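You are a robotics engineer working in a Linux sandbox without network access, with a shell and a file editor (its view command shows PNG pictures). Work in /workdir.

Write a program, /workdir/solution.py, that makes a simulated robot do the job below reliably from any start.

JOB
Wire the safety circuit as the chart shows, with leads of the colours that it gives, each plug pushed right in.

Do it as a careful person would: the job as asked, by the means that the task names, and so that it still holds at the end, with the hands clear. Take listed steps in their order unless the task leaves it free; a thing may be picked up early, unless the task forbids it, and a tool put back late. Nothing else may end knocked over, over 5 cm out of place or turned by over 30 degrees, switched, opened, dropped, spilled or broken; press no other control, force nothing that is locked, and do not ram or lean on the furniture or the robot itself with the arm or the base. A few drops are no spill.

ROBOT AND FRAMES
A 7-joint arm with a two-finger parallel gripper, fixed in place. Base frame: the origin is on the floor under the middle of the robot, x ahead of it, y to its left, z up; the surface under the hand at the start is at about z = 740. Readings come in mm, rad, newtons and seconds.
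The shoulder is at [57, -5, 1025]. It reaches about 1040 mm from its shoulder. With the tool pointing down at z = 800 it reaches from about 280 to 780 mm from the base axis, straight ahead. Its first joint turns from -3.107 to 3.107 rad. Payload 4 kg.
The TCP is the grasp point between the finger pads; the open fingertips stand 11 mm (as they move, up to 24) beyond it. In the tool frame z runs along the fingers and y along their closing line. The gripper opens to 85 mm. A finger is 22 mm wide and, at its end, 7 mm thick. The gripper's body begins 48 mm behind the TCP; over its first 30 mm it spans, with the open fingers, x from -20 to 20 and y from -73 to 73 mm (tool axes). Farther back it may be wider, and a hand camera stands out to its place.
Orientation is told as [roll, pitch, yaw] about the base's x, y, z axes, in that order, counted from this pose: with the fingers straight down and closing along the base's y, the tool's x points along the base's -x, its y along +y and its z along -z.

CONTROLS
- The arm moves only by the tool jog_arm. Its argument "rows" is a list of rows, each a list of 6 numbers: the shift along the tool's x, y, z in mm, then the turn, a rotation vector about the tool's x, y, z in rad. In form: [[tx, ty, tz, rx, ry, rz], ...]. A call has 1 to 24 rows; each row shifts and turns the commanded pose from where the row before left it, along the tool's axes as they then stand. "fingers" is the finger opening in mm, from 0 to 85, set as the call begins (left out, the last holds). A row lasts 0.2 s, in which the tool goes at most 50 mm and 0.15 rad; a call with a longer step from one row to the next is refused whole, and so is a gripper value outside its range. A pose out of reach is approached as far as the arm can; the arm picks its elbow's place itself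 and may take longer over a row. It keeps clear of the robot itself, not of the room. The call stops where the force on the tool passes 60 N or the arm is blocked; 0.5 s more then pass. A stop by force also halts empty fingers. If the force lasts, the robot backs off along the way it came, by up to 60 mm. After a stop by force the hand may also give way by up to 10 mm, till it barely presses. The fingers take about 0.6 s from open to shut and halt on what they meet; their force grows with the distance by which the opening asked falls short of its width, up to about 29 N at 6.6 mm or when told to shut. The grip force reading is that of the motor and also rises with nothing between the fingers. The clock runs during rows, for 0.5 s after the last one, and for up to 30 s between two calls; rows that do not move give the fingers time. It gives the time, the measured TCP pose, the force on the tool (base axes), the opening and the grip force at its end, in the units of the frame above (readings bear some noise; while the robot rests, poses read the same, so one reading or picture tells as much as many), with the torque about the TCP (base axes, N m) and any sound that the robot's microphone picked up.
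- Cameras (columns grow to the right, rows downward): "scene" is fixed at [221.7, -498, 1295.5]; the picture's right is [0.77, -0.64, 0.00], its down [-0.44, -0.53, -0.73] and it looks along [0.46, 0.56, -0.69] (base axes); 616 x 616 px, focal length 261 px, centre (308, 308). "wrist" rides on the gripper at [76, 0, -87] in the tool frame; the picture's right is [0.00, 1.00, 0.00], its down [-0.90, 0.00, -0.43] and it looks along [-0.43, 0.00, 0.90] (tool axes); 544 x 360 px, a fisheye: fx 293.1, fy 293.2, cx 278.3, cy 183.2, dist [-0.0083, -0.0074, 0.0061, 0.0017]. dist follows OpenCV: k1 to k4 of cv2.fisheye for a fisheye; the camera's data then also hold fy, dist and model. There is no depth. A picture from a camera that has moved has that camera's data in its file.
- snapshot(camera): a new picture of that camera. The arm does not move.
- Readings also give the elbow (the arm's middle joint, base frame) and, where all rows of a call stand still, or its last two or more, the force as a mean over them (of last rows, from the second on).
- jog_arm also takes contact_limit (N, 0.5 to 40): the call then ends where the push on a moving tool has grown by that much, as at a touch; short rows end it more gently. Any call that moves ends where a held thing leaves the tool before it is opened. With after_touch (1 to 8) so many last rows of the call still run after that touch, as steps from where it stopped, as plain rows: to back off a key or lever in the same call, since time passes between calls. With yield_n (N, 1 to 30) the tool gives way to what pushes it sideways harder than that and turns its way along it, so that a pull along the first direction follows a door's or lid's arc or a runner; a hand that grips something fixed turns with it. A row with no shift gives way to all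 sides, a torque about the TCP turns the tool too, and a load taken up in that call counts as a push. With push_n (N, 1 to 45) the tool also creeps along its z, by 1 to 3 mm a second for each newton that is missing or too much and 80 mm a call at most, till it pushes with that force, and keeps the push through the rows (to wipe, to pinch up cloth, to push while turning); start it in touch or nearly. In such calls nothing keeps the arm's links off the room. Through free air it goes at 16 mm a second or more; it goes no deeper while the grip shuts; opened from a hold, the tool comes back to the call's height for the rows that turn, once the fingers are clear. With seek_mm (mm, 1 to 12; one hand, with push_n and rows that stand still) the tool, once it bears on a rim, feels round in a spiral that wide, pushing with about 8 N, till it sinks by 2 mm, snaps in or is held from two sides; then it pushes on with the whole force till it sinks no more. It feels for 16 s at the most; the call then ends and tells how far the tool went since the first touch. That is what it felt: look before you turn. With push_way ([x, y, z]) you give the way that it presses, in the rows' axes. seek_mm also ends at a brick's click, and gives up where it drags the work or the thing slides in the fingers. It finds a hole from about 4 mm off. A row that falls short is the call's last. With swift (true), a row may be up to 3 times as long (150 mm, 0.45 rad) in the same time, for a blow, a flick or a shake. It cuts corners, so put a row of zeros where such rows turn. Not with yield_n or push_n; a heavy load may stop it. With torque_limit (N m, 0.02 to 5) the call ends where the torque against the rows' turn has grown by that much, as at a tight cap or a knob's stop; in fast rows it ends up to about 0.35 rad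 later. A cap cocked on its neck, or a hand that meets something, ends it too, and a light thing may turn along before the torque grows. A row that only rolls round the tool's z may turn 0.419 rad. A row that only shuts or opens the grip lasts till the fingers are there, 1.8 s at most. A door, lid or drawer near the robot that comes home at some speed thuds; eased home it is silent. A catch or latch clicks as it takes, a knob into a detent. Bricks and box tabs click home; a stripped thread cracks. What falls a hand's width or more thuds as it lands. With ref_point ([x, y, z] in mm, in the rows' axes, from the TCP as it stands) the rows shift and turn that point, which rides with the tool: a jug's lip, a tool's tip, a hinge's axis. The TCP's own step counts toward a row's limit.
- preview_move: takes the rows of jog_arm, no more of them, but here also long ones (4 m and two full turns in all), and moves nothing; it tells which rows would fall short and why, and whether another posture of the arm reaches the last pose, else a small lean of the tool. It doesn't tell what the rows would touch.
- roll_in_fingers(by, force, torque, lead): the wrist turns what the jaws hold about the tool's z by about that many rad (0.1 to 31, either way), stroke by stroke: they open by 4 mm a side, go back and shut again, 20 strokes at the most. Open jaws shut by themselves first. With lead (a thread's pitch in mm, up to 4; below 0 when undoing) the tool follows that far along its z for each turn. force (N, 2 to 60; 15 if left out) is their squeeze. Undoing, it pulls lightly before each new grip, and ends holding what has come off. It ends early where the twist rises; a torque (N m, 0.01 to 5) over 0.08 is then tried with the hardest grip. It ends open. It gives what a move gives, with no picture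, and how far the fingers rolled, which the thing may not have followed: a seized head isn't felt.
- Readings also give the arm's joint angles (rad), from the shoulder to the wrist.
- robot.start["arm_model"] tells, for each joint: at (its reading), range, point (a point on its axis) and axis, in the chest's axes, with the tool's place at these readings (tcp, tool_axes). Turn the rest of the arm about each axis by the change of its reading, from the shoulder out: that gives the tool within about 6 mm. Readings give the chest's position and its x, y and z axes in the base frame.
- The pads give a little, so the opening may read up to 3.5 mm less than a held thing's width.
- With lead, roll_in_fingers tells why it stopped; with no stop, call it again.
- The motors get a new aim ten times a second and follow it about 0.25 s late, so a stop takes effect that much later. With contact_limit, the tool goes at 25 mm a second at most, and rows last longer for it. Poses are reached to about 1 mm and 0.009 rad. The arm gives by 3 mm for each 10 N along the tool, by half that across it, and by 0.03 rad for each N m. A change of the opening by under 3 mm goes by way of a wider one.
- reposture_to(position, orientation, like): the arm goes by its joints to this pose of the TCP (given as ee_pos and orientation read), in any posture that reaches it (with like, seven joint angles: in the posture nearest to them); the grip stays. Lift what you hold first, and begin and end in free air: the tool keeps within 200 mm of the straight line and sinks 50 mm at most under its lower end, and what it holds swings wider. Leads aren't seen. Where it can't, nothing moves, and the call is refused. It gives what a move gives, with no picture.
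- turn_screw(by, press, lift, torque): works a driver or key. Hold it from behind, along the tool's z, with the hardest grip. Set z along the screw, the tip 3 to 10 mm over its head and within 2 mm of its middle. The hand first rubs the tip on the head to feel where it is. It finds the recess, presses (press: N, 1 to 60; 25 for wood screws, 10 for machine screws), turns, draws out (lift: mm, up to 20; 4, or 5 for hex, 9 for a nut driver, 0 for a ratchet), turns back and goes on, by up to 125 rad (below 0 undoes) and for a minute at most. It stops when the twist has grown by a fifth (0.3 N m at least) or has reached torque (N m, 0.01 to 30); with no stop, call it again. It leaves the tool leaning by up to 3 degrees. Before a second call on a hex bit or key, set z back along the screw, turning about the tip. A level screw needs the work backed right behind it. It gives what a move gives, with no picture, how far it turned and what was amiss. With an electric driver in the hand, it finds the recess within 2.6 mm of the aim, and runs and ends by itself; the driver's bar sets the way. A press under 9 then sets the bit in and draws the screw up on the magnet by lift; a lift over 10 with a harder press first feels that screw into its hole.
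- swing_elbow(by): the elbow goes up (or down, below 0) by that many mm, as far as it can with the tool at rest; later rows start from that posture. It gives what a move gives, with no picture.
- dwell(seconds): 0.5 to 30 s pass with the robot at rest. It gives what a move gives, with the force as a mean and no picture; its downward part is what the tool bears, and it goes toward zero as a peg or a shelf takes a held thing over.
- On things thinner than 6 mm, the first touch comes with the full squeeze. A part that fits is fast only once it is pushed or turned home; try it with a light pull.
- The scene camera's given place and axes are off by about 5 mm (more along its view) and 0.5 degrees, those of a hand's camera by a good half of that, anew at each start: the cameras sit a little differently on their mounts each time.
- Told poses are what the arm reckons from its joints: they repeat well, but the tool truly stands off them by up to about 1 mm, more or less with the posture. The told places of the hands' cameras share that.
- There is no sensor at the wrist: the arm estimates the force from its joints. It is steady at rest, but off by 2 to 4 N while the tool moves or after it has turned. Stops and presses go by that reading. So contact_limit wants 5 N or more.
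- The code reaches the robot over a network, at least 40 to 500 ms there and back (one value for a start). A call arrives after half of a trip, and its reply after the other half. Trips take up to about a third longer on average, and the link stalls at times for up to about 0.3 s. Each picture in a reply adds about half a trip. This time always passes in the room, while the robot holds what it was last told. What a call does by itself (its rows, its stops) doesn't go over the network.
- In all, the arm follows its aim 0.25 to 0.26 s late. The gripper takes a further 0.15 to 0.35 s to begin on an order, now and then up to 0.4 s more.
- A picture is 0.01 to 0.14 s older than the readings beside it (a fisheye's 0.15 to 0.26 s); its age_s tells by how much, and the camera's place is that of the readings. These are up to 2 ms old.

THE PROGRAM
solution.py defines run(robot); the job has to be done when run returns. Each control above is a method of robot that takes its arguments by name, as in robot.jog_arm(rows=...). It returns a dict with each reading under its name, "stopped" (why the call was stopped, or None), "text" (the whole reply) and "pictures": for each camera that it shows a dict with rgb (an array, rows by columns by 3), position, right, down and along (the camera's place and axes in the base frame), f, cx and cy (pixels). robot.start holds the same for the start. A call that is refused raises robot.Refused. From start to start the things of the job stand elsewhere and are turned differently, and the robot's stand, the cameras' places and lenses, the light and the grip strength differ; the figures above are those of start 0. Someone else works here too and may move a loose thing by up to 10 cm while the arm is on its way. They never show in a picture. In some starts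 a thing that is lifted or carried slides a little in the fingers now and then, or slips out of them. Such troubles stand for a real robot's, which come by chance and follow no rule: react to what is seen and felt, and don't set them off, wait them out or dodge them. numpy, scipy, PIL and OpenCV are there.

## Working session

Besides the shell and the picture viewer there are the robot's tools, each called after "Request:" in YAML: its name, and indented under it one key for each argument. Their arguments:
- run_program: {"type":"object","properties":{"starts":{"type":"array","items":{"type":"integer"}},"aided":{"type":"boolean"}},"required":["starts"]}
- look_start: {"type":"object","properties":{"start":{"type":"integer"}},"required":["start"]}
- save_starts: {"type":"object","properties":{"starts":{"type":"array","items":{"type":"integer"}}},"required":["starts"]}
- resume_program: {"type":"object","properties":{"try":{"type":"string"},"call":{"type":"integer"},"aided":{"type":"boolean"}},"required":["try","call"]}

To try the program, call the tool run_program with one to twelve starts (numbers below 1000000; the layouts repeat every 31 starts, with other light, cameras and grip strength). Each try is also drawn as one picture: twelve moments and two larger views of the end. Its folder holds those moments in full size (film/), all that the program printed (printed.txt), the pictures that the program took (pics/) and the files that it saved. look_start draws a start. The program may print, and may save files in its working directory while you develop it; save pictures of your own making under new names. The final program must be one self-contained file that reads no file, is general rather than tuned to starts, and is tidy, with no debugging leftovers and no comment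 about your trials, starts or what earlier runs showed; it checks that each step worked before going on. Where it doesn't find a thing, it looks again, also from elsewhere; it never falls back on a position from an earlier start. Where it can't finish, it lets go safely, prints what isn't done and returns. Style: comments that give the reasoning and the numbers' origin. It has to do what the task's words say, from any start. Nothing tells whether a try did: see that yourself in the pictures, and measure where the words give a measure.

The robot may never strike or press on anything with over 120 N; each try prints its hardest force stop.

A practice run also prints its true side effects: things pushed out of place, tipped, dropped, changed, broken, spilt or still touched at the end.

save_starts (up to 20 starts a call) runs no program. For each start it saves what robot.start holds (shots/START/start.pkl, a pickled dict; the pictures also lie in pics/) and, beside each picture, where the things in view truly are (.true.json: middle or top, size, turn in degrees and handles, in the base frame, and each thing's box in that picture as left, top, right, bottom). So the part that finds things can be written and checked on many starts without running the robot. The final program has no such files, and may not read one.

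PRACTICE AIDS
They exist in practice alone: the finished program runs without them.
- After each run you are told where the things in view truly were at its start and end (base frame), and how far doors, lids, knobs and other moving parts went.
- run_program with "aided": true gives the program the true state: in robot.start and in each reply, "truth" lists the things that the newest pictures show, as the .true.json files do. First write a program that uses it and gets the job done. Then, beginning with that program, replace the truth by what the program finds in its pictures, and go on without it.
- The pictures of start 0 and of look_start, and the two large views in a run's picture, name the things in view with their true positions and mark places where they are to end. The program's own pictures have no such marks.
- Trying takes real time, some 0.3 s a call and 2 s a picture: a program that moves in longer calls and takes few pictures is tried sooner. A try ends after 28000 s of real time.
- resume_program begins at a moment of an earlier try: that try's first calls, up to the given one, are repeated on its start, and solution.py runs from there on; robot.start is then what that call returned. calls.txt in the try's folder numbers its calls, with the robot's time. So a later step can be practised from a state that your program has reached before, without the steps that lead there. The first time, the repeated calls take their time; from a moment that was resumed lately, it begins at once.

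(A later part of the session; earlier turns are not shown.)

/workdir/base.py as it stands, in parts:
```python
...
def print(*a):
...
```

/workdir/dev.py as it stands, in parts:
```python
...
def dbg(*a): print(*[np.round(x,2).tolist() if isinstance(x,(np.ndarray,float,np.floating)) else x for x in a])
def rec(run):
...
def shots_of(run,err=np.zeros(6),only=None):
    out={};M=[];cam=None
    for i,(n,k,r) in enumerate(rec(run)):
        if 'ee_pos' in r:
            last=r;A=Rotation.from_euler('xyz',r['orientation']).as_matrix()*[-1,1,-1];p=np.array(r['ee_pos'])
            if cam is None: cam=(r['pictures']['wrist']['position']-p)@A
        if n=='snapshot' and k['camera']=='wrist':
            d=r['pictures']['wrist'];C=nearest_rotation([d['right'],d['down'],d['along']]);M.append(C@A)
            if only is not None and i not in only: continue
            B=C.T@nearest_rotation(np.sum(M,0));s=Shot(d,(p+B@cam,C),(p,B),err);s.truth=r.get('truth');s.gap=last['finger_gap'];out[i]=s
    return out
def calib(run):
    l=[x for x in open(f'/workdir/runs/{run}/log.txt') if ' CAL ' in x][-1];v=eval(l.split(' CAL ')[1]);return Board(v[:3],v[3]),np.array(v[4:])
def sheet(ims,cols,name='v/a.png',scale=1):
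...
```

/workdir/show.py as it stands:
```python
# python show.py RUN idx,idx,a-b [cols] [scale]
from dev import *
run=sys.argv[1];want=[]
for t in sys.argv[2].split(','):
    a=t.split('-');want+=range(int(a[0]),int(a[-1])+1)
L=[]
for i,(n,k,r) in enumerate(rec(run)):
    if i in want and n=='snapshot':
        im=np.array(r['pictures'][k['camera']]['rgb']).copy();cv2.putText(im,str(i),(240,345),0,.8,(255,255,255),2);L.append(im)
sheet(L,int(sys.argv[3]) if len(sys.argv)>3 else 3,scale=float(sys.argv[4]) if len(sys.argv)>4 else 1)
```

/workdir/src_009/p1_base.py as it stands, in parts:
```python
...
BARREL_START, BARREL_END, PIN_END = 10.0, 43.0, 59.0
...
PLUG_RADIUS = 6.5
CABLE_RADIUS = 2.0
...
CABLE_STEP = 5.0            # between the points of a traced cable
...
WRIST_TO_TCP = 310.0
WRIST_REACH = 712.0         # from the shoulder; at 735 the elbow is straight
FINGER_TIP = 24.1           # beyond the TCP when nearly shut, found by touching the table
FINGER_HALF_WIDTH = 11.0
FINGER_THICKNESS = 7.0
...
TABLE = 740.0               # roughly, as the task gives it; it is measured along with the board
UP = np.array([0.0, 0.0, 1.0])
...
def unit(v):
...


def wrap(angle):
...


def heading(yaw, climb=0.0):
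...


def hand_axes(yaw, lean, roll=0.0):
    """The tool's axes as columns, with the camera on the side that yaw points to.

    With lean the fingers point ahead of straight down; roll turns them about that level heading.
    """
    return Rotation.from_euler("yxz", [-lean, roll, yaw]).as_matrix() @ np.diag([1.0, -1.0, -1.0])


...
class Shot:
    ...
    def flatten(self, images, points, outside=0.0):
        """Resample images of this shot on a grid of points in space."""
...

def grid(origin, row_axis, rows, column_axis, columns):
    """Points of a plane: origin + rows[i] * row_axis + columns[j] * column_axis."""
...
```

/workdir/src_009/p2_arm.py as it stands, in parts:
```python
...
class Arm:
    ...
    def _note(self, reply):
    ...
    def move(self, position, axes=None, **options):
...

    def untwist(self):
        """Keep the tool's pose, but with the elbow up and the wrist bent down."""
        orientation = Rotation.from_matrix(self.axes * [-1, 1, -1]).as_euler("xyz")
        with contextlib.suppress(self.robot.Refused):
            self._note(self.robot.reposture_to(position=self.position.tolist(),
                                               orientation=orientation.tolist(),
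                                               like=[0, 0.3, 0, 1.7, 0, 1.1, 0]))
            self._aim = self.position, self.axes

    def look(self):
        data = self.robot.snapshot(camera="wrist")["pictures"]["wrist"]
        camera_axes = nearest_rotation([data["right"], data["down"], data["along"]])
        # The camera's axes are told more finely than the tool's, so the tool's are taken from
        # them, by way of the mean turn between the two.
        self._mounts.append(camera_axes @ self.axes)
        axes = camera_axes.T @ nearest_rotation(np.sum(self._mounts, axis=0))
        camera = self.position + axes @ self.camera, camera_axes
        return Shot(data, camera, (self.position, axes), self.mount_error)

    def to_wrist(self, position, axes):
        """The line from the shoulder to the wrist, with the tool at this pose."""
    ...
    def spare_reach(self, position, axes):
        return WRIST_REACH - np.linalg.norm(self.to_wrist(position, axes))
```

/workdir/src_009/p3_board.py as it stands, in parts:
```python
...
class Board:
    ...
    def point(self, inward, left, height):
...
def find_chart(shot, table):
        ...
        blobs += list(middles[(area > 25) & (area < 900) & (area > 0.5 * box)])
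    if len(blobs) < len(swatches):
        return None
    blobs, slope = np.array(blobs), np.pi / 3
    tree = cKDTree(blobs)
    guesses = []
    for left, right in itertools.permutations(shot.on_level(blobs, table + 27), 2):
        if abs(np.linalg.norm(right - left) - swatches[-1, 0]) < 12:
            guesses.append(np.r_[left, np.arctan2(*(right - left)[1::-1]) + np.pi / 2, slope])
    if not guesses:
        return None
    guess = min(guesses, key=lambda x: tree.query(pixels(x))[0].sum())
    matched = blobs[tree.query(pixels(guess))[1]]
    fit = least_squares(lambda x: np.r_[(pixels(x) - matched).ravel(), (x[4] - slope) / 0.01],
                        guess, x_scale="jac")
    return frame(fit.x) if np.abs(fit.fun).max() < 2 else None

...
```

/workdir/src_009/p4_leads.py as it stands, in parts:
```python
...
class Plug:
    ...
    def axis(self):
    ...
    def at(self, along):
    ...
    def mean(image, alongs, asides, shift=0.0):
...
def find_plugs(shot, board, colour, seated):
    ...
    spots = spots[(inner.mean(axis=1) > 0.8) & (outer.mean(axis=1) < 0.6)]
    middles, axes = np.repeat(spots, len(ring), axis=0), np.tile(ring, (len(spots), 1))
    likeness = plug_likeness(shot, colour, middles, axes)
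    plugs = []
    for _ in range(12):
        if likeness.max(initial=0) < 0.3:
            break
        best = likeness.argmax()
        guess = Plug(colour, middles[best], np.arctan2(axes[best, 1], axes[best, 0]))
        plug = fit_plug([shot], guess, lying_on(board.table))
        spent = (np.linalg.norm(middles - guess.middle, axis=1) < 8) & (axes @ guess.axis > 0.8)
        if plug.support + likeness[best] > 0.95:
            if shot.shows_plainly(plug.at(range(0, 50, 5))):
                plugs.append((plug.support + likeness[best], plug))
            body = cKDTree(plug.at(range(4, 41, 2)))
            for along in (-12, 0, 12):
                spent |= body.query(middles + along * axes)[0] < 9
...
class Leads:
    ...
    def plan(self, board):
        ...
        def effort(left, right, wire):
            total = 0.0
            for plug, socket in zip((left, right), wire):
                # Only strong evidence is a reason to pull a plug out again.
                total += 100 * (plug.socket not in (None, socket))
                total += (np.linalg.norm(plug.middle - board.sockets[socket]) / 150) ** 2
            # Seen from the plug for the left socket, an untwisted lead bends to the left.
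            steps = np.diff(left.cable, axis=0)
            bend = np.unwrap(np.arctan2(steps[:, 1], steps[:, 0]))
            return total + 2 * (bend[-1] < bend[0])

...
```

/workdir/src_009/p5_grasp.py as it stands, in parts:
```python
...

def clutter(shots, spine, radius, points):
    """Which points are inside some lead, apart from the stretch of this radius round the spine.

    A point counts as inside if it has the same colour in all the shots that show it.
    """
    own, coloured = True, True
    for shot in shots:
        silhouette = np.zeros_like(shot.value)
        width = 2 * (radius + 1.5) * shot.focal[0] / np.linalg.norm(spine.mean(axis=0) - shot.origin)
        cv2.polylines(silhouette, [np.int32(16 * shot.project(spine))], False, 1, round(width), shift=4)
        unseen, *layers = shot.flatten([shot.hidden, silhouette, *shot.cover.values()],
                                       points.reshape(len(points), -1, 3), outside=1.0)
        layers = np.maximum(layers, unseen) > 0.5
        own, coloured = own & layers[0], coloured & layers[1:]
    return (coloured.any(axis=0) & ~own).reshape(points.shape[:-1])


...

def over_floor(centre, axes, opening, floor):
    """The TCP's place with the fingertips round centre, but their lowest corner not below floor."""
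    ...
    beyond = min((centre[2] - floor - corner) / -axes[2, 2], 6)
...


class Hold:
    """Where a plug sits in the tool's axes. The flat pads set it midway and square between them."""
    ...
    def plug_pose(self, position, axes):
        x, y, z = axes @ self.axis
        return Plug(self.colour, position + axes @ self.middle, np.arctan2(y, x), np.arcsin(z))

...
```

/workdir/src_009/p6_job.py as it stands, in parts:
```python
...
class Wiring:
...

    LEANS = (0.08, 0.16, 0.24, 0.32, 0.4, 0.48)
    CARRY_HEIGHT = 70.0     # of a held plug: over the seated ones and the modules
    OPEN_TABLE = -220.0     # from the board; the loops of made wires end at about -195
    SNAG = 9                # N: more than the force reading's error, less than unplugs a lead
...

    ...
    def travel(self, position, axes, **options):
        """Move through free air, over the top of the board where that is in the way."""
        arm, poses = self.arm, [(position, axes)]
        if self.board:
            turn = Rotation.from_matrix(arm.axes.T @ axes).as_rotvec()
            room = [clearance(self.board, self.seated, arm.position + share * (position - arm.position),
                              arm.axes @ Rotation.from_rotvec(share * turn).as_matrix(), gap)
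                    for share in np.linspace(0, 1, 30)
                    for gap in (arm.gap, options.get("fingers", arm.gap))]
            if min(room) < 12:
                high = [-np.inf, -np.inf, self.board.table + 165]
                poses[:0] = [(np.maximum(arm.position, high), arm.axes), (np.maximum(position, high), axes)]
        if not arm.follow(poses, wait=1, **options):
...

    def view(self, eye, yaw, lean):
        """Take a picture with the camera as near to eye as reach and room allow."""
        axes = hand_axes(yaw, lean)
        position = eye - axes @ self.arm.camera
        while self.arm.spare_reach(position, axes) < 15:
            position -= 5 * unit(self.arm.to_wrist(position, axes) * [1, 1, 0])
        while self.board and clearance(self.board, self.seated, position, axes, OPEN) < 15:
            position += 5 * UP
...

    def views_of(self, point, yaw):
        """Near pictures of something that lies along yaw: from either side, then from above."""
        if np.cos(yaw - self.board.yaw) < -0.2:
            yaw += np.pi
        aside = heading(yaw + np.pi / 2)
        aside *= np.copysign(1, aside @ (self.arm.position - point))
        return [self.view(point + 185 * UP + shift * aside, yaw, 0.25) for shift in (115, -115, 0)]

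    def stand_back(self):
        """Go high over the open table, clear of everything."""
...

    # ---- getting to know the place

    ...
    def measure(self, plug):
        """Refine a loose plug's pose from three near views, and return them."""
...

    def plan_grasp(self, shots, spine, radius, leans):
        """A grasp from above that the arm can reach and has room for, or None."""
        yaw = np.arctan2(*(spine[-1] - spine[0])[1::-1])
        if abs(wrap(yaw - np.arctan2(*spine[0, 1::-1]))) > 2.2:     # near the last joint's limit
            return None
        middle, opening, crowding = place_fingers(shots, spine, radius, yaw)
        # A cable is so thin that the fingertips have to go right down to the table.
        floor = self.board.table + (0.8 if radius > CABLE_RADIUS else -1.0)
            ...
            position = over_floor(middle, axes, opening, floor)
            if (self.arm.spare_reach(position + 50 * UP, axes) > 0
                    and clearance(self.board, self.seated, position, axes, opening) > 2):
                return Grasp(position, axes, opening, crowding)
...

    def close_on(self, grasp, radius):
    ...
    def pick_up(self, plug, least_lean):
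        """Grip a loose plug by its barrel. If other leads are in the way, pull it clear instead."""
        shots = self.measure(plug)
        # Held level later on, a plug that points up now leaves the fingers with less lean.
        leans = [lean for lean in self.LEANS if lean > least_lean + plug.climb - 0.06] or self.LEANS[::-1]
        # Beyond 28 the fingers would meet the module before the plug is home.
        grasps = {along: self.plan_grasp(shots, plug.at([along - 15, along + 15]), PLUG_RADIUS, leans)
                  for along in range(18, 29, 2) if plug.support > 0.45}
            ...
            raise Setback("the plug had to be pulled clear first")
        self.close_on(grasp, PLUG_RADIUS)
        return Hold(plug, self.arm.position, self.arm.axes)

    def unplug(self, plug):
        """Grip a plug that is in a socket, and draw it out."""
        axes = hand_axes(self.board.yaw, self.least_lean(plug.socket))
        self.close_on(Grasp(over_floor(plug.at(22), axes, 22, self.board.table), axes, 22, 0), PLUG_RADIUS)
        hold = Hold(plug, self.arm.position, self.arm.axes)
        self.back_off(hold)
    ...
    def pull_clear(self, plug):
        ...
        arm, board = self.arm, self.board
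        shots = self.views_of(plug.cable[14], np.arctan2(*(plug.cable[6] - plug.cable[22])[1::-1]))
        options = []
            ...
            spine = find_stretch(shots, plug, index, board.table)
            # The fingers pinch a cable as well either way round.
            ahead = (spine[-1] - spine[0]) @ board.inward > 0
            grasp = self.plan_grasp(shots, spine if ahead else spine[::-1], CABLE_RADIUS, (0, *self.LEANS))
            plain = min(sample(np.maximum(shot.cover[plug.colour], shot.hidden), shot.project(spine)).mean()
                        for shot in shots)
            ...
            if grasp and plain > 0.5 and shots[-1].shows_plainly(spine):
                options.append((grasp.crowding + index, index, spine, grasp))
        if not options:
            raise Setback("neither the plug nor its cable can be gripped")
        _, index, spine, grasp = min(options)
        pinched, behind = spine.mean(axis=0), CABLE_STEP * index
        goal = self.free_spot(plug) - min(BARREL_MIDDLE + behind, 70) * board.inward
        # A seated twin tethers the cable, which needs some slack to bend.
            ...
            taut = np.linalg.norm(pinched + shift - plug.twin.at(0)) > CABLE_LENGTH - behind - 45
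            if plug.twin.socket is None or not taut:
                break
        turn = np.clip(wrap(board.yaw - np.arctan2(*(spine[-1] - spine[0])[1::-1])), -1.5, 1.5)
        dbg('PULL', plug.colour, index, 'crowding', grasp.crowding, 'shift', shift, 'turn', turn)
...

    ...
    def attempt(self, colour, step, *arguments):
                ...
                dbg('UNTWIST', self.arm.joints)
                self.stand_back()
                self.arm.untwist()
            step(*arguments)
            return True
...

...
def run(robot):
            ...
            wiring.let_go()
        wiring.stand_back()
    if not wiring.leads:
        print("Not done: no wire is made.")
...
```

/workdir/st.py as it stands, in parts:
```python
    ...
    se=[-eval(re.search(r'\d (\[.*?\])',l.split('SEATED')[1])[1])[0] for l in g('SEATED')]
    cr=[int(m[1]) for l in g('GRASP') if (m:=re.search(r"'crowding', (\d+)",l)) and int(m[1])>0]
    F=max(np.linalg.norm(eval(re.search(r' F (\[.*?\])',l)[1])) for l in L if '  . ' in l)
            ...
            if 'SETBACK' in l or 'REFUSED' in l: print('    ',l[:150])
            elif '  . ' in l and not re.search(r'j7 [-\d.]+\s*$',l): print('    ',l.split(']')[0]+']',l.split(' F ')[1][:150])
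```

```bash
cd /workdir && python - <<'E'
s=open('st.py').read();s=s.replace(r"j7 [-\d.]+\s*$",r"j7 [-\d.]+\s*(snap)?\s*$");open('st.py','w').write(s)
E
cat > seq.py <<'E'
# python seq.py RUN from to [cols]: survey pictures in a range of calls
from dev import *
run=sys.argv[1];R=rec(run);L=[]
for l in open(f'runs/{run}/log.txt'):
    i=int(l[1:].split()[0])
    if ' PAIR ' in l and int(sys.argv[2])<=i<=int(sys.argv[3]):
        im=np.array(R[i][2]['pictures']['wrist']['rgb'])[:310,70:470].copy();cv2.putText(im,str(i),(180,302),0,.6,(255,255,255),2);L.append(im)
sheet(L,4,name=sys.argv[4] if len(sys.argv)>4 else 'v/a.png')
E
python seq.py 009_start2 160 362; python seq.py 009_start9 20 200 v/b.png; grep -E "MOVE|ASIDE|PULL" runs/009_start2/log.txt | sed -n 7,17p;  grep -E "MOVE|ASIDE|PULL|PAIR y" runs/009_start9/log.txt | sed -n 1,22p | cut -c1-290
```

```text
[175 319] PULL blue 7 crowding 0.0 shift [-154.6, 0.09, 0.0] turn -0.22
[188 346] MOVE blue [-68.33, -147.68, 6.48] -> 10
[213 391] MOVE blue [-65.44, -190.82, 6.49] -> 13
[236 431] MOVE green [-80.72, -228.65, 6.47] -> 9
[261 479] MOVE green [-84.02, -258.6, 6.47] -> 14
[283 520] MOVE red [-144.82, 353.9, 6.49] -> 4
[305 568] MOVE red [-123.76, 335.75, 6.46] -> 0
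[328 612] MOVE blue [-185.86, -69.08, 6.47] -> 7
[354 670] MOVE blue [-197.51, -108.69, 6.5] -> 12
[380 726] MOVE green [-94.14, -367.58, 6.46] -> 11
[405 778] MOVE green [-103.84, -374.88, 6.42] -> 15
[21 37] PAIR yellow [(None, [534.0, 269.0], 12), (None, [523.0, 238.0], 20), (None, [576.0, 187.0], -8), (None, [577.0, 149.0], -7)] [([(0, 1, 3), (2, 3, 3)], 0.0), ([(0, 2, 16), (1, 3, 16)], 45.9), ([(1, 2, 22), (0, 3, 19)], 52.1)]
[35 63] ASIDE yellow [-68.11, 86.3, 6.93] -> [-220.0, 127.41, 7.5]
[41 77] PAIR yellow [(None, [432.0, 173.0], -8), (None, [428.0, 226.0], -3), (None, [463.0, 263.0], -1), (None, [459.0, 248.0], 5)] [([(0, 1, 3), (2, 3, 3)], 0.0), ([(0, 2, 28), (1, 3, 19)], 44.5), ([(1, 2, 11), (0, 3, 11)], 19.2)]
[41 77] MOVE yellow [-184.45, 147.43, 6.58] -> 5
[53 95] PULL yellow 9 crowding 49.53 shift [-34.62, 66.07, 0.0] turn -0.15
[75 136] ASIDE green [-52.19, -198.46, 6.88] -> [-220.0, -238.29, 7.5]
[81 151] MOVE blue [-63.23, -163.15, 6.52] -> 13
[105 191] MOVE blue [-33.01, -114.43, 6.52] -> 10
[128 230] PAIR yellow [(None, [420.0, 178.0], -20), (None, [430.0, 230.0], -12), (None, [445.0, 281.0], -2), (None, [447.0, 255.0], -6)] [([(0, 1, 3), (2, 3, 3)], 0.0), ([(0, 2, 7), (1, 3, 17)], 33.8), ([(1, 2, 5), (0, 3, 4)], 16.6)]
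[128 230] MOVE yellow [-196.03, 154.06, 6.59] -> 5
[140 248] PULL yellow 11 crowding 44.94 shift [-12.94, 88.48, 0.0] turn -0.09
[152 271] PAIR yellow [(None, [429.0, 231.0], -22), (None, [411.0, 183.0], -29), (None, [436.0, 349.0], 4), (None, [446.0, 289.0], -5)] [([(0, 1, 3), (2, 3, 3)], 0.0), ([(0, 2, 3), (1, 3, 3)], 20.9), ([(1, 2, 9), (0, 3, 25)], 45.1)]
[152 271] MOVE yellow [-197.29, 188.03, 6.58] -> 5
[164 289] PULL yellow 11 crowding 0.0 shift [-11.36, 7.49, 0.0] turn -0.0
[176 309] MOVE red [-81.99, 221.28, 6.54] -> 6
[198 353] MOVE red [-86.86, 246.54, 6.54] -> 1
[222 400] MOVE blue [-99.35, -50.89, 6.53] -> 12
[244 439] MOVE blue [-112.29, -23.17, 6.52] -> 7
[271 489] MOVE red [-100.85, 321.14, 6.56] -> 4
[293 534] MOVE red [-106.67, 336.8, 6.51] -> 0
[315 575] PAIR yellow [(None, [405.0, 187.0], -31), (None, [427.0, 348.0], 7), (None, [435.0, 284.0], -7), (None, [420.0, 235.0], -24)] [([(0, 1, 9), (2, 3, 21)], 50.5), ([(0, 2, 3), (1, 3, 3)], 18.0), ([(1, 2, 3), (0, 3, 3)], 0.0)]
[315 575] MOVE yellow [-208.49, 183.33, 6.56] -> 5
```

View /workdir/v/a.png

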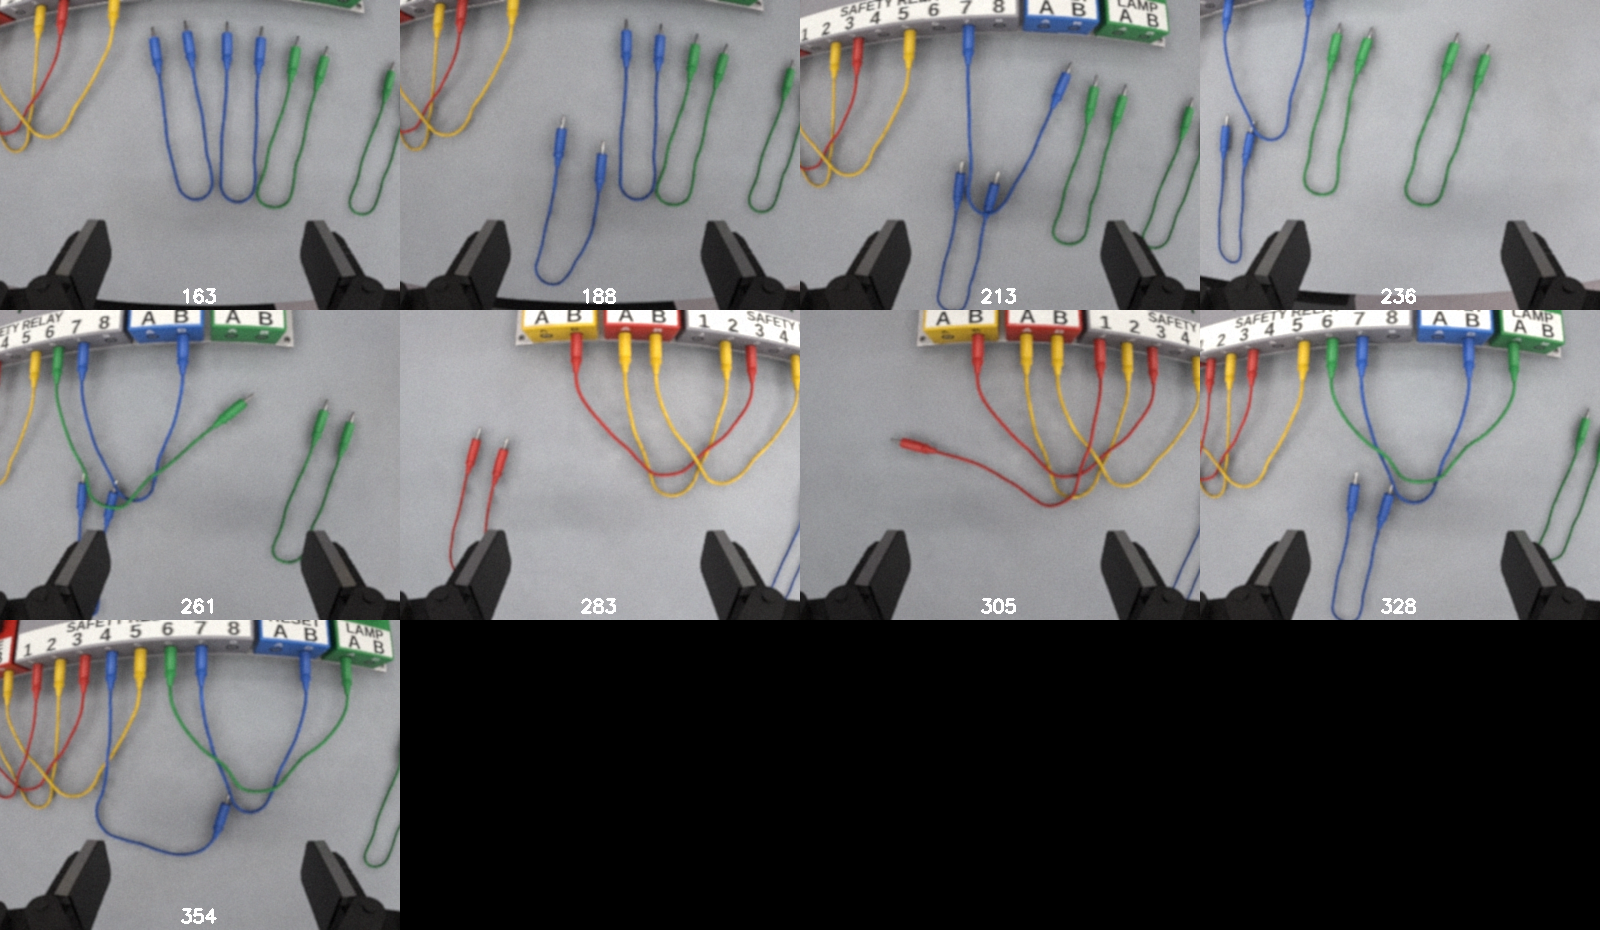

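View /workdir/v/b.png

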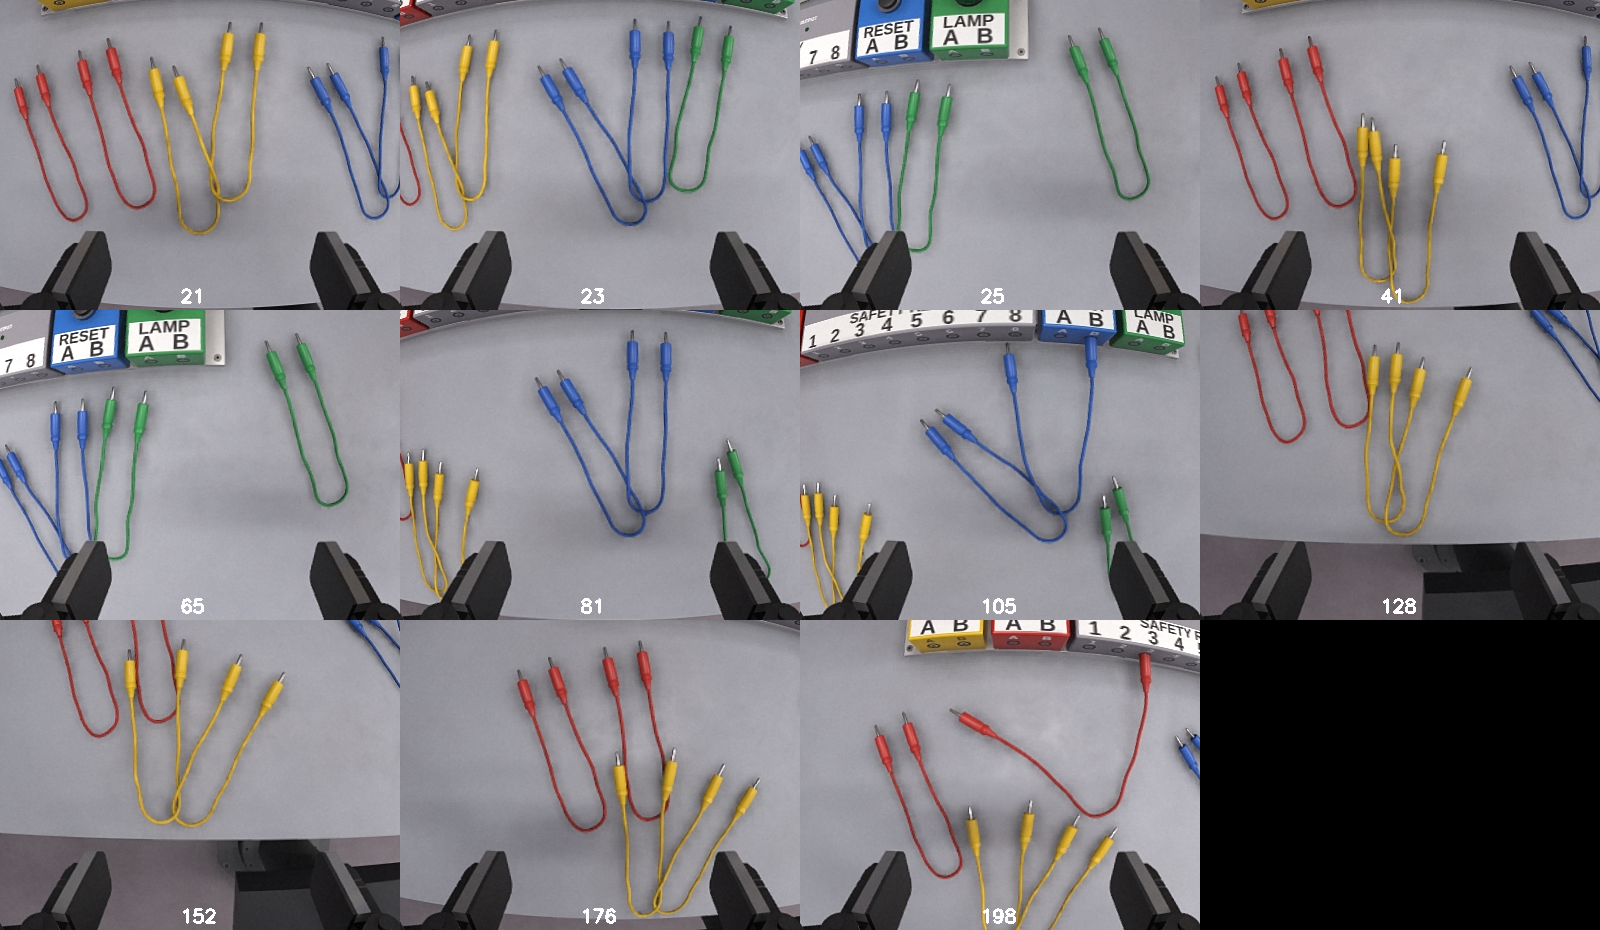

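```bash
cd /workdir && python - <<'E'
s=open('src/p5_grasp.py').read()
a=s.index("def clutter(");b=s.index("def over_floor(")
s=s[:a]+'''def clutter(shots, points):
    """For a level grid of points: which have a lead at them, and which have one hanging over them."""
    def coloured(places, widen=1):
        """Whether these places have the same colour in all the shots that show them."""
        views = [shot.flatten([cv2.dilate(np.maximum(cover, shot.hidden), np.ones((widen, widen)))
                               for cover in shot.cover.values()],
                              places.reshape(len(places), -1, 3), outside=1.0) for shot in shots]
        return (np.min(views, axis=0) > 0.5).any(axis=0).reshape(places.shape[:-1])

    heights = np.arange(-6, 42, 1.5)
    space = points + heights[:, None, None, None] * UP
    low, high = space[heights < 10], space[heights > 10]
    # Leads that lie side by side line up in the shots just as one that hangs over them would.
    lined_up = np.all([coloured(shot.origin + (high - shot.origin) * (points[0, 0, 2] - shot.origin[2])
                                / (high[..., 2:] - shot.origin[2]), widen=7) for shot in shots], axis=0)
    return coloured(low).any(axis=0), (coloured(high) & ~lined_up).any(axis=0)


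def place_fingers(shots, centre, yaw, radius):
    """Where the fingers best come down beside something round that lies along yaw.

    Returns the point midway between them, their opening, and the crowding.
    """
    cell = 0.5
    along = np.arange(-FINGER_HALF_WIDTH - 1, FINGER_HALF_WIDTH + 2)
    aside = np.arange(0, radius + 18, cell)
    play = np.arange(0.5, 9, cell)[:, None]
    # What is under a finger's outer edge is pushed away; what is farther in gets pinched.
    harm = np.clip(1 - (aside - radius - play) / (FINGER_THICKNESS + 2), 0, 1)
    chosen, crowding = [], 0.0
    for way in (heading(yaw + np.pi / 2), heading(yaw - np.pi / 2)):
        lying, hanging = clutter(shots, grid(centre, heading(yaw), along, way, aside))
        taken = harm @ (hanging | (lying & (aside > radius + 1.5))).sum(axis=0) * cell
        # 5 mm of play is ample for the errors of the picture and of the arm together.
        best = np.argmin(taken + 1.5 * (play[:, 0] - 5) ** 2)
        chosen.append(centre + (radius + play[best]) * way)
        crowding += taken[best]
    return np.mean(chosen, axis=0), np.linalg.norm(chosen[0] - chosen[1]), crowding


def can_face(point, yaw):
    """Whether the last joint's range lets the hand take this yaw over that point."""
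    return abs(wrap(yaw - bearing(point))) < 2.2


'''+s[b:]
s=s.replace('''        x, y, z = axes @ self.axis
        return Plug(self.colour, position + axes @ self.middle, np.arctan2(y, x), np.arcsin(z))''','''        axis = axes @ self.axis
        return Plug(self.colour, position + axes @ self.middle, bearing(axis), np.arcsin(axis[2]))''')
open('src/p5_grasp.py','w').write(s)

s=open('src/p1_base.py').read()
s=s.replace('''def hand_axes(''','''def bearing(direction):
    return np.arctan2(direction[1], direction[0])


def hand_axes(''')
open('src/p1_base.py','w').write(s)
s=open('src/p3_board.py').read()
s=s.replace("np.arctan2(*(right - left)[1::-1])","bearing(right - left)")
open('src/p3_board.py','w').write(s)
s=open('src/p4_leads.py').read()
s=s.replace("np.arctan2(axes[best, 1], axes[best, 0])","bearing(axes[best])")
s=s.replace('''            steps = np.diff(left.cable, axis=0)
            bend = np.unwrap(np.arctan2(steps[:, 1], steps[:, 0]))
''','''            bend = np.unwrap(bearing(np.diff(left.cable, axis=0).T))
''')
s=s.replace('''                # Only strong evidence is a reason to pull a plug out again.
                total += 100 *''','''                # Only clear evidence is a reason to pull a plug out again.
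                total += 50 *''')
open('src/p4_leads.py','w').write(s)

s=open('src/p2_arm.py').read()
a=s.index("    def untwist(");b=s.index("    def look(")
s=s[:a]+'''    def untwist(self, position, axes):
        """Go to about this pose in free air, with the elbow up and the wrist bent down."""
        orientation = Rotation.from_matrix(axes * [-1, 1, -1]).as_euler("xyz")
        for shift in ((0, 0, 0), (50, 0, 0), (0, 80, 0), (0, -80, 0)):
            with contextlib.suppress(self.robot.Refused):
                self._note(self.robot.reposture_to(position=(position + shift).tolist(),
                                                   orientation=orientation.tolist(),
                                                   like=[0, 0.3, 0, 1.7, 0, 1.1, 0]))
                self._aim = self.position, self.axes
                return

'''+s[b:]
open('src/p2_arm.py','w').write(s)

s=open('src/p6_job.py').read()
def rep(a,b):
    global s
    assert s.count(a)==1,(s.count(a),a)
    s=s.replace(a,b)
rep('''        arm, poses = self.arm, [(position, axes)]
        if self.board:
''','''        arm, poses = self.arm, [(position, axes)]
        high = [-np.inf, -np.inf, TABLE + 165]
        yaws = bearing(arm.axes[:, 0]), bearing(axes[:, 0])
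        if np.ptp(yaws) > 3:    # the shorter way round would run the last joint into its limit
            self.travel(np.maximum(arm.position, high), hand_axes(np.mean(yaws), 0))
        if self.board:
''')
rep('''                high = [-np.inf, -np.inf, self.board.table + 165]
''','')
rep("        if np.cos(yaw - self.board.yaw) < -0.2:\n","        if not can_face(point, yaw):\n")
a=s.index("    def stand_back(");b=s.index("    # ---- getting to know")
s=s[:a]+s[b:]
rep('''                self.stand_back()
                self.arm.untwist()
''','''                self.travel(*self.REST)
                self.arm.untwist(*self.REST)
''')
rep("        wiring.stand_back()\n","        wiring.travel(*wiring.REST)\n")
rep('''    CARRY_HEIGHT = 70.0''','''    REST = np.array([430.0, 0.0, TABLE + 330]), hand_axes(0, 0)     # high over the open table
    CARRY_HEIGHT = 70.0''')
rep("OPEN_TABLE = -220.0","OPEN_TABLE = -235.0")
rep('''    def plan_grasp(self, shots, spine, radius, leans):
        """A grasp from above that the arm can reach and has room for, or None."""
        yaw = np.arctan2(*(spine[-1] - spine[0])[1::-1])
        if abs(wrap(yaw - np.arctan2(*spine[0, 1::-1]))) > 2.2:     # near the last joint's limit
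            return None
        middle, opening, crowding = place_fingers(shots, spine, radius, yaw)
''','''    def plan_grasp(self, shots, centre, yaw, radius, leans):
        """A grasp from above that the arm can reach and has room for, or None."""
        middle, opening, crowding = place_fingers(shots, centre, yaw, radius)
''')
rep('''            if (self.arm.spare_reach(position + 50 * UP, axes) > 0
''','''            if (can_face(centre, yaw) and self.arm.spare_reach(position + 50 * UP, axes) > 0
''')
rep("self.plan_grasp(shots, plug.at([along - 15, along + 15]), PLUG_RADIUS, leans)","self.plan_grasp(shots, plug.at(along), plug.yaw, PLUG_RADIUS, leans)")
rep('''        self.close_on(grasp, PLUG_RADIUS)
        return Hold(plug, self.arm.position, self.arm.axes)
''','''        self.close_on(grasp, PLUG_RADIUS)
        hold = Hold(plug, arm.position, arm.axes)
        # Lifted straight up, the pin would take along a cable that lies across it.
        if place_fingers(shots, plug.at(PIN_END - 11), plug.yaw, PLUG_RADIUS)[2] > 5:
            dbg('UNHOOK')
            arm.move(arm.position - 22 * heading(plug.yaw) + 3 * UP, step=11, contact_limit=self.SNAG)
        return hold
''')
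rep('''        shots = self.measure(plug)
        # Held''','''        arm, shots = self.arm, self.measure(plug)
        # Held''')
rep("np.arctan2(*(plug.cable[6] - plug.cable[22])[1::-1])","bearing(plug.cable[6] - plug.cable[22])")
rep('''            # The fingers pinch a cable as well either way round.
            ahead = (spine[-1] - spine[0]) @ board.inward > 0
            grasp = self.plan_grasp(shots, spine if ahead else spine[::-1], CABLE_RADIUS, (0, *self.LEANS))
''','''            pinched, yaw = spine[1:-1].mean(axis=0), bearing(spine[-1] - spine[0])
            # The fingers pinch a cable as well either way round.
            grasp = self.plan_grasp(shots, pinched, yaw if can_face(pinched, yaw) else yaw + np.pi,
                                    CABLE_RADIUS, (0, *self.LEANS))
''')
rep("index, spine, grasp))","index, pinched, yaw, grasp))")
rep('''        _, index, spine, grasp = min(options)
        pinched, behind = spine.mean(axis=0), CABLE_STEP * index
''','''        _, index, pinched, yaw, grasp = min(options)
        behind = CABLE_STEP * index
''')
rep("np.arctan2(*(spine[-1] - spine[0])[1::-1])), -1.5","yaw), -1.5")
open('src/p6_job.py','w').write(s)
E
./mk.sh; cat > t4.py <<'E'
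# crowding re-test
from dev import *
import re,time
for run in sys.argv[1:]:
    b,e=calib(run);log=open(f'runs/{run}/log.txt').read().splitlines();R=rec(run);snaps=[i for i,r in enumerate(R) if r[0]=='snapshot'];out=[]
    M=[(int(l[1:].split()[0]),l,log[j+1]) for j,l in enumerate(log) if ' MEASURE ' in l]
    ids={i:snaps[snaps.index(i)-2:snaps.index(i)+1] for i,_,_ in M};S=shots_of(run,e,sum(ids.values(),[]))
    for i,l,g in M:
        m=re.search(r'MEASURE (\w+) (\[.*?\]) (\S+) (\S+)',l);p=Plug(m[1],np.array(eval(m[2])),np.radians(float(m[3])),np.radians(float(m[4])));p.middle=p.at(23.5)
        sh=[S[k] for k in ids[i]];t=time.time();c=min(place_fingers(sh,p.at(a),p.yaw,6.5)[2] for a in range(18,29,2));t=time.time()-t;h=place_fingers(sh,p.at(48),p.yaw,6.5)[2];old=re.search(r"'crowding', (\d+)",g)[1]
        if c>1 or h>1 or int(old)>1: out.append((i,int(old),round(c),round(h)))
    print(run,'(call, old, new, pin)',out,'%.2fs'%t)
E
python t4.py 009_start1 009_start2 009_start9 009_start10 009_start4
```

```text
1550 solution.py
009_start1 (call, old, new, pin) [(31, 87, 7, 2), (212, 0, 0, 2), (354, 0, 0, 1)] 0.48s
009_start2 (call, old, new, pin) [(169, 28, 0, 0), (360, 0, 0, 34)] 0.41s
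009_start9 (call, old, new, pin) [(47, 246, 76, 48), (134, 189, 41, 0), (158, 26, 26, 26), (228, 7, 0, 4), (345, 9, 9, 0), (367, 0, 0, 104), (413, 2, 0, 14)] 0.40s
009_start10 (call, old, new, pin) [(55, 0, 0, 49), (79, 0, 0, 3), (124, 0, 0, 18), (171, 158, 6, 0), (379, 0, 0, 15)] 0.42s
009_start4 (call, old, new, pin) [(81, 14, 0, 0), (189, 0, 0, 11), (355, 0, 0, 47)] 0.41s
```

```bash
cd /workdir && python - <<'E'
from dev import *
b,e=calib('008_start1');S=shots_of('008_start1',e,[163,165])
p=Plug('yellow',np.array([560.0,140.4,746.3]),np.radians(2))
print([np.round(place_fingers([S[163],S[165]],p.at(a),p.yaw,6.5)[1:],1) for a in (18,24,28)])
L=[]
for run,i in (('009_start1',31),('009_start10',171),('009_start10',55),('009_start9',134),('009_start9',367),('009_start4',355)):
    R=rec(run);sn=[k for k,r in enumerate(R) if r[0]=='snapshot'];j=sn.index(i)
    im=[np.array(R[k][2]['pictures']['wrist']['rgb']) for k in sn[j-2:j+1]]
    L.append(np.hstack([im[0][30:220],im[2][30:220,170:390]]))
sheet(L,2)
E
```

```text
[array([ 23. , 225.5]), array([ 23., 166.]), array([ 23., 121.])]
```

View /workdir/v/a.png

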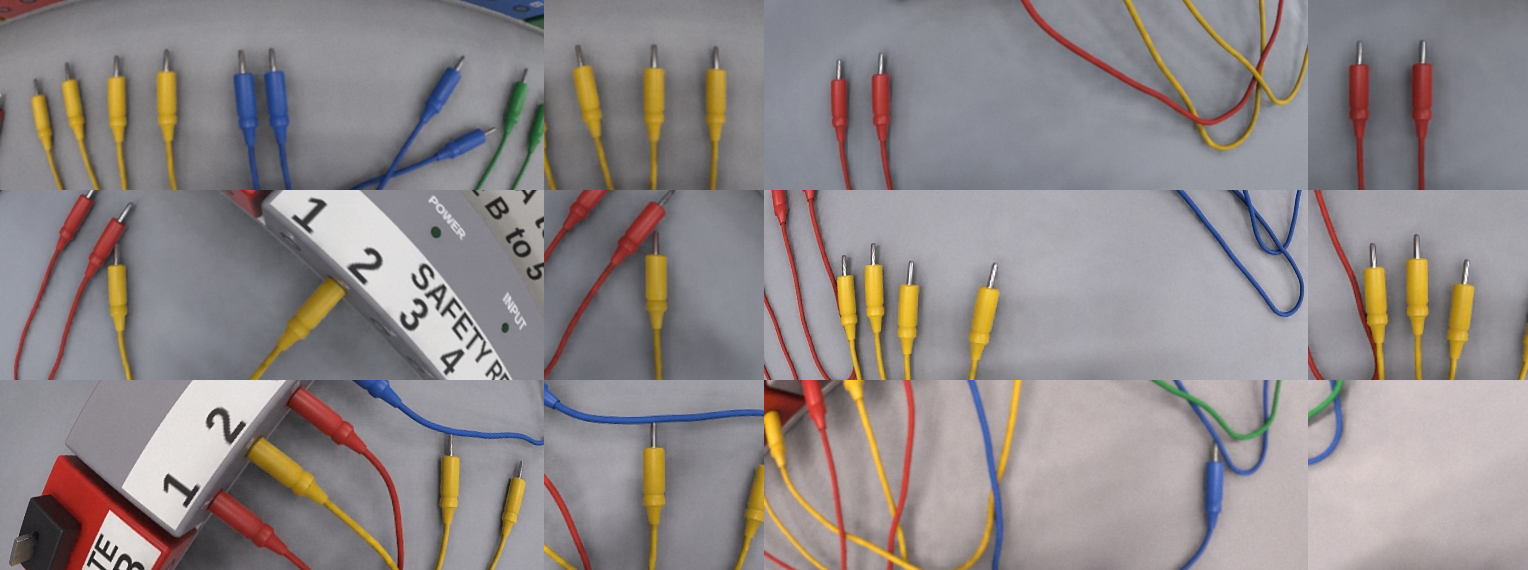

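```bash
cd /workdir && sed -n '/^\[347 /,/^\[364 /p' runs/009_start4/log.txt | cut -c1-200; python - <<'E'
from dev import *
R=rec('009_start4')
for i in (350,352,354,356): print(i,R[i][2]['text'].replace('\n',' | ')[:900])
E
python show.py 009_start4 349-355 4 0.7
```

```text
[347 647]    found blue [(1.68, [404.0, -53.0, 746.0], -24)]
[347 647] PAIR blue [(10, [577.0, -35.0], 0), (13, [578.0, -152.0], 0), (7, [578.0, 67.0], 0), (None, [404.0, -53.0], -24)] [([(0, 1, 11), (2, 3, 9)], 0.0), ([(0, 2, 70), (1, 3, 59)], 139.7), ([(1, 2,
[347 647] UNTWIST [-1.3, 0.35, -1.44, 2.01, 0.49, 0.87, -0.37]
[348 650]   . jog 6  [430.3, -0.1, 1070.7] [0.002, -0.002, 3.14] F [2.3, -1.2, 0.2] g 85.1 j7 -0.43  
[349 655]   . rep 0 {'position': [430.3, -0.1, 1070.7], 'orientation': [0.0019999999999997797, -0.002000000000000224, 3.14]} [430.8, 0.2, 1070.8] [0.002, -0.007, -3.141] F [1.3, -1.2, 0.4] g 85.1 j7 0
[349 655] MOVE blue [-188.99, -103.46, 6.48] -> 12
[350 657]   . jog 9 {'fingers': 85} [405.0, 73.4, 828.2] [-0.003, 0.253, 2.718] F [1.2, -0.8, 0.0] g 85.1 j7 -0.95  
[352 664]   . jog 9 {'fingers': 85} [311.0, -136.4, 828.3] [0.004, 0.243, 2.712] F [1.0, -0.7, -0.9] g 85.1 j7 -1.53  
[354 665]   . jog 6 {'fingers': 85} [315.5, -126.9, 828.8] [0.004, 0.243, 2.712] F [2.0, 0.6, 0.8] g 85.1 j7 -1.58  
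[355 665]    found blue [(1.83, [405.0, -53.0, 746.0], -24)]
[355 665] MEASURE blue [407.84, -54.65, 746.47] -24.27 -0.1 support 1.0 moved 0.77
[355 665] GRASP (22, 'opening', 23.0, 'crowding', 0, 'lean', [0.08, -0.0])
[356 668]   . jog 6 {'fingers': 23.0} [399.2, -50.8, 821.0] [0.0, 0.086, 2.725] F [1.6, -0.9, 0.7] g 23.6 j7 -1.53  
[357 670]   . jog 6  [399.4, -50.5, 779.7] [-0.004, 0.077, 2.716] F [1.3, -1.7, -0.8] g 23.6 j7 -1.63  
[358 671]   . jog 2  [400.5, -51.5, 781.0] [-0.002, 0.079, 2.714] F [2.0, -0.8, -0.2] g 23.6 j7 -1.62  
[359 672]   . jog 2  [399.3, -50.9, 779.6] [-0.002, 0.077, 2.716] F [2.0, -0.8, -1.1] g 23.6 j7 -1.63  
[360 673]   . jog 3 {'contact_limit': 8} [399.1, -50.9, 766.1] [0.002, 0.085, 2.723] F [-0.3, -0.1, 2.6] g 23.6 j7 -1.66  
[361 674]   . jog 1  [400.1, -51.5, 765.5] [-0.002, 0.077, 2.714] F [-0.5, 0.7, 0.6] g 23.6 j7 -1.66  
[362 676]   . jog 2 {'fingers': 0} [400.1, -51.4, 765.5] [-0.002, 0.077, 2.714] F [-0.3, 0.7, 0.7] g 12.7 j7 -1.66  
[362 676] CLOSED [0.48, -0.45, 0.11] gap 12.7 F [-0.3, 0.7, 0.7]
[363 687]   . jog 17 {'contact_limit': 9} [541.0, -117.0, 792.9] [0.005, 0.077, 3.14] F [-0.3, 0.0, 0.4] g 12.7 j7 -0.73  
[364 687] INHAND [-1.41, -0.25, -0.83] tip [-1.41, -0.22, -0.6] climb 0.3 yaw -0.06 support 0.8500000238418579 centre [547.97, -117.38, 773.05]
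350 time: 657.2 | ee_pos: [405.0, 73.4, 828.2] | orientation: [-0.003, 0.253, 2.718] | ft_force: [1.2, -0.8, 0.0] | moment: [0.04, 0.32, -0.07] | finger_gap: 85.1 | gripper_force: 0.0 | joint angles: [0.599, 0.4, 0.305, 2.323, 0.208, 0.255, -0.948] | elbow: [200.0, 89.0, 1412.2] | joints allow a turn about the tool's z of: [3.665, -5.061] | chest position: [0.0, -0.0, 1024.8] | chest axes: [[1.0, 0.0, 0.0], [0.0, 1.0, 0.0], [0.0, 0.0, 1.0]]
352 time: 664.0 | ee_pos: [311.0, -136.4, 828.3] | orientation: [0.004, 0.243, 2.712] | ft_force: [1.0, -0.7, -0.9] | moment: [0.08, 0.33, -0.09] | finger_gap: 85.1 | gripper_force: 0.1 | joint angles: [-1.449, 0.881, -1.501, 2.527, 1.466, 0.96, -1.527] | elbow: [88.0, -320.1, 1297.0] | joints allow a turn about the tool's z of: [0.0, 0.0] | chest position: [0.0, -0.0, 1024.8] | chest axes: [[1.0, 0.0, 0.0], [0.0, 1.0, 0.0], [0.0, 0.0, 1.0]]
354 time: 665.2 | ee_pos: [315.5, -126.9, 828.8] | orientation: [0.004, 0.243, 2.712] | ft_force: [2.0, 0.6, 0.8] | moment: [-0.19, 0.45, -0.07] | finger_gap: 85.1 | gripper_force: 0.0 | joint angles: [-1.398, 0.869, -1.492, 2.529, 1.466, 0.958, -1.576] | elbow: [102.9, -315.0, 1301.0] | out of reach, approached as far as the arm can: row 1 (row 1: joint 4 at its end (1 is at the shoulder); short by 21.0 mm and 0.017 rad) | joints allow a turn about the tool's z of: [1.571, -4.712] | chest position: [0.0, -0.0, 1024.8] | chest axes: [[1.0, 0.0, 0.0], [0.0, 1.0, 0.0], [0.0, 0.0, 1.0]]
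356 time: 668.2 | ee_pos: [399.2, -50.8, 821.0] | orientation: [0.0, 0.086, 2.725] | ft_force: [1.6, -0.9, 0.7] | moment: [0.07, 0.34, 0.04] | finger_gap: 23.6 | gripper_force: 0.0 | joint angles: [-0.972, 0.958, -1.377, 2.213, 1.239, 1.077, -1.532] | elbow: [243.1, -286.9, 1272.0] | joints allow a turn about the tool's z of: [4.014, -4.712] | chest position: [0.0, -0.0, 1024.8] | chest axes: [[1.0, 0.0, 0.0], [0.0, 1.0, 0.0], [0.0, 0.0, 1.0]]
```

View /workdir/v/a.png

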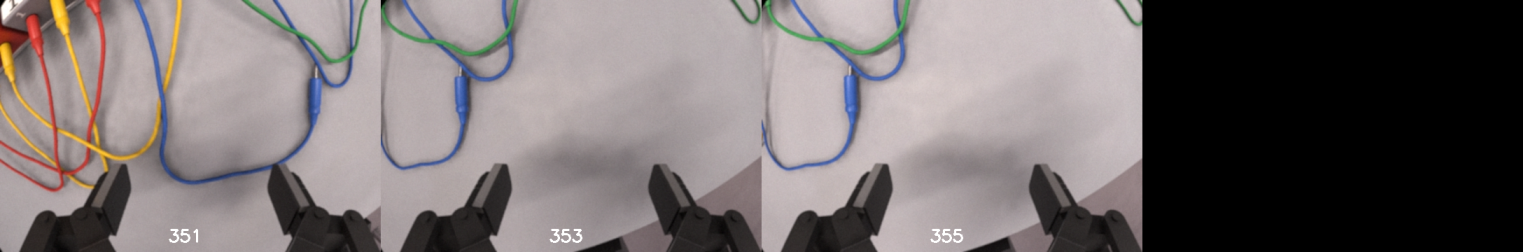

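```bash
cd /workdir && cat > ed.py <<'E'
def edit(path,*pairs):
    s=open('/workdir/src/'+path).read()
    for a,b in zip(pairs[::2],pairs[1::2]):
        assert s.count(a)==1,(s.count(a),a)
        s=s.replace(a,b)
    open('/workdir/src/'+path,'w').write(s)
E
python - <<'E'
from ed import edit
edit('p1_base.py','''WRIST_REACH = 712.0         # from the shoulder; at 735 the elbow is straight
''','''WRIST_NEAREST = 258.0       # to the shoulder; at 243 the elbow is at its limit
WRIST_FARTHEST = 712.0      # at 735 the elbow is straight
''')
edit('p2_arm.py','''        return WRIST_REACH - np.linalg.norm(self.to_wrist(position, axes))
''','''        distance = np.linalg.norm(self.to_wrist(position, axes))
        return min(WRIST_FARTHEST - distance, distance - WRIST_NEAREST)

    def within_reach(self, position, axes):
        """The nearest place at this height that the arm reaches with ease."""
        while np.linalg.norm(self.to_wrist(position, axes)) > WRIST_FARTHEST - 15:
            position = position - 5 * unit(self.to_wrist(position, axes) * [1, 1, 0])
        # Room to the side counts for less, as the next move may pass in front of the shoulder.
        while np.linalg.norm(self.to_wrist(position, axes) * [1, 0.5, 1]) < WRIST_NEAREST + 20:
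            position = position + [5, 0, 0]
        return position
''')
edit('p6_job.py','''        position = eye - axes @ self.arm.camera
        while self.arm.spare_reach(position, axes) < 15:
            position -= 5 * unit(self.arm.to_wrist(position, axes) * [1, 1, 0])
''','''        position = self.arm.within_reach(eye - axes @ self.arm.camera, axes)
''','''        return [self.view(point + 185 * UP + shift * aside, yaw, 0.25) for shift in (115, -115, 0)]
''','''        # Near the robot, the hand stands more upright, to keep the wrist away from the shoulder.
        upright = np.interp(np.hypot(*point[:2]), [360, 470], [0.25, 0])
        eye = point + 185 * (UP + upright * heading(yaw))
        return [self.view(eye + shift * aside, yaw, 0.25 - upright) for shift in (115, -115, 0)]
''','''            if (can_face(centre, yaw) and self.arm.spare_reach(position + 50 * UP, axes) > 0
''','''            reach = min(self.arm.spare_reach(position + above * UP, axes) for above in (0, 50))
            if (can_face(centre, yaw) and reach > 0
''','''            if plug.twin.socket is None or not taut:
''','''            if (plug.twin.socket is None or not taut) and arm.spare_reach(grasp.position + shift, grasp.axes) > 0:
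''')
E
./mk.sh
```

```text
1563 solution.py
```

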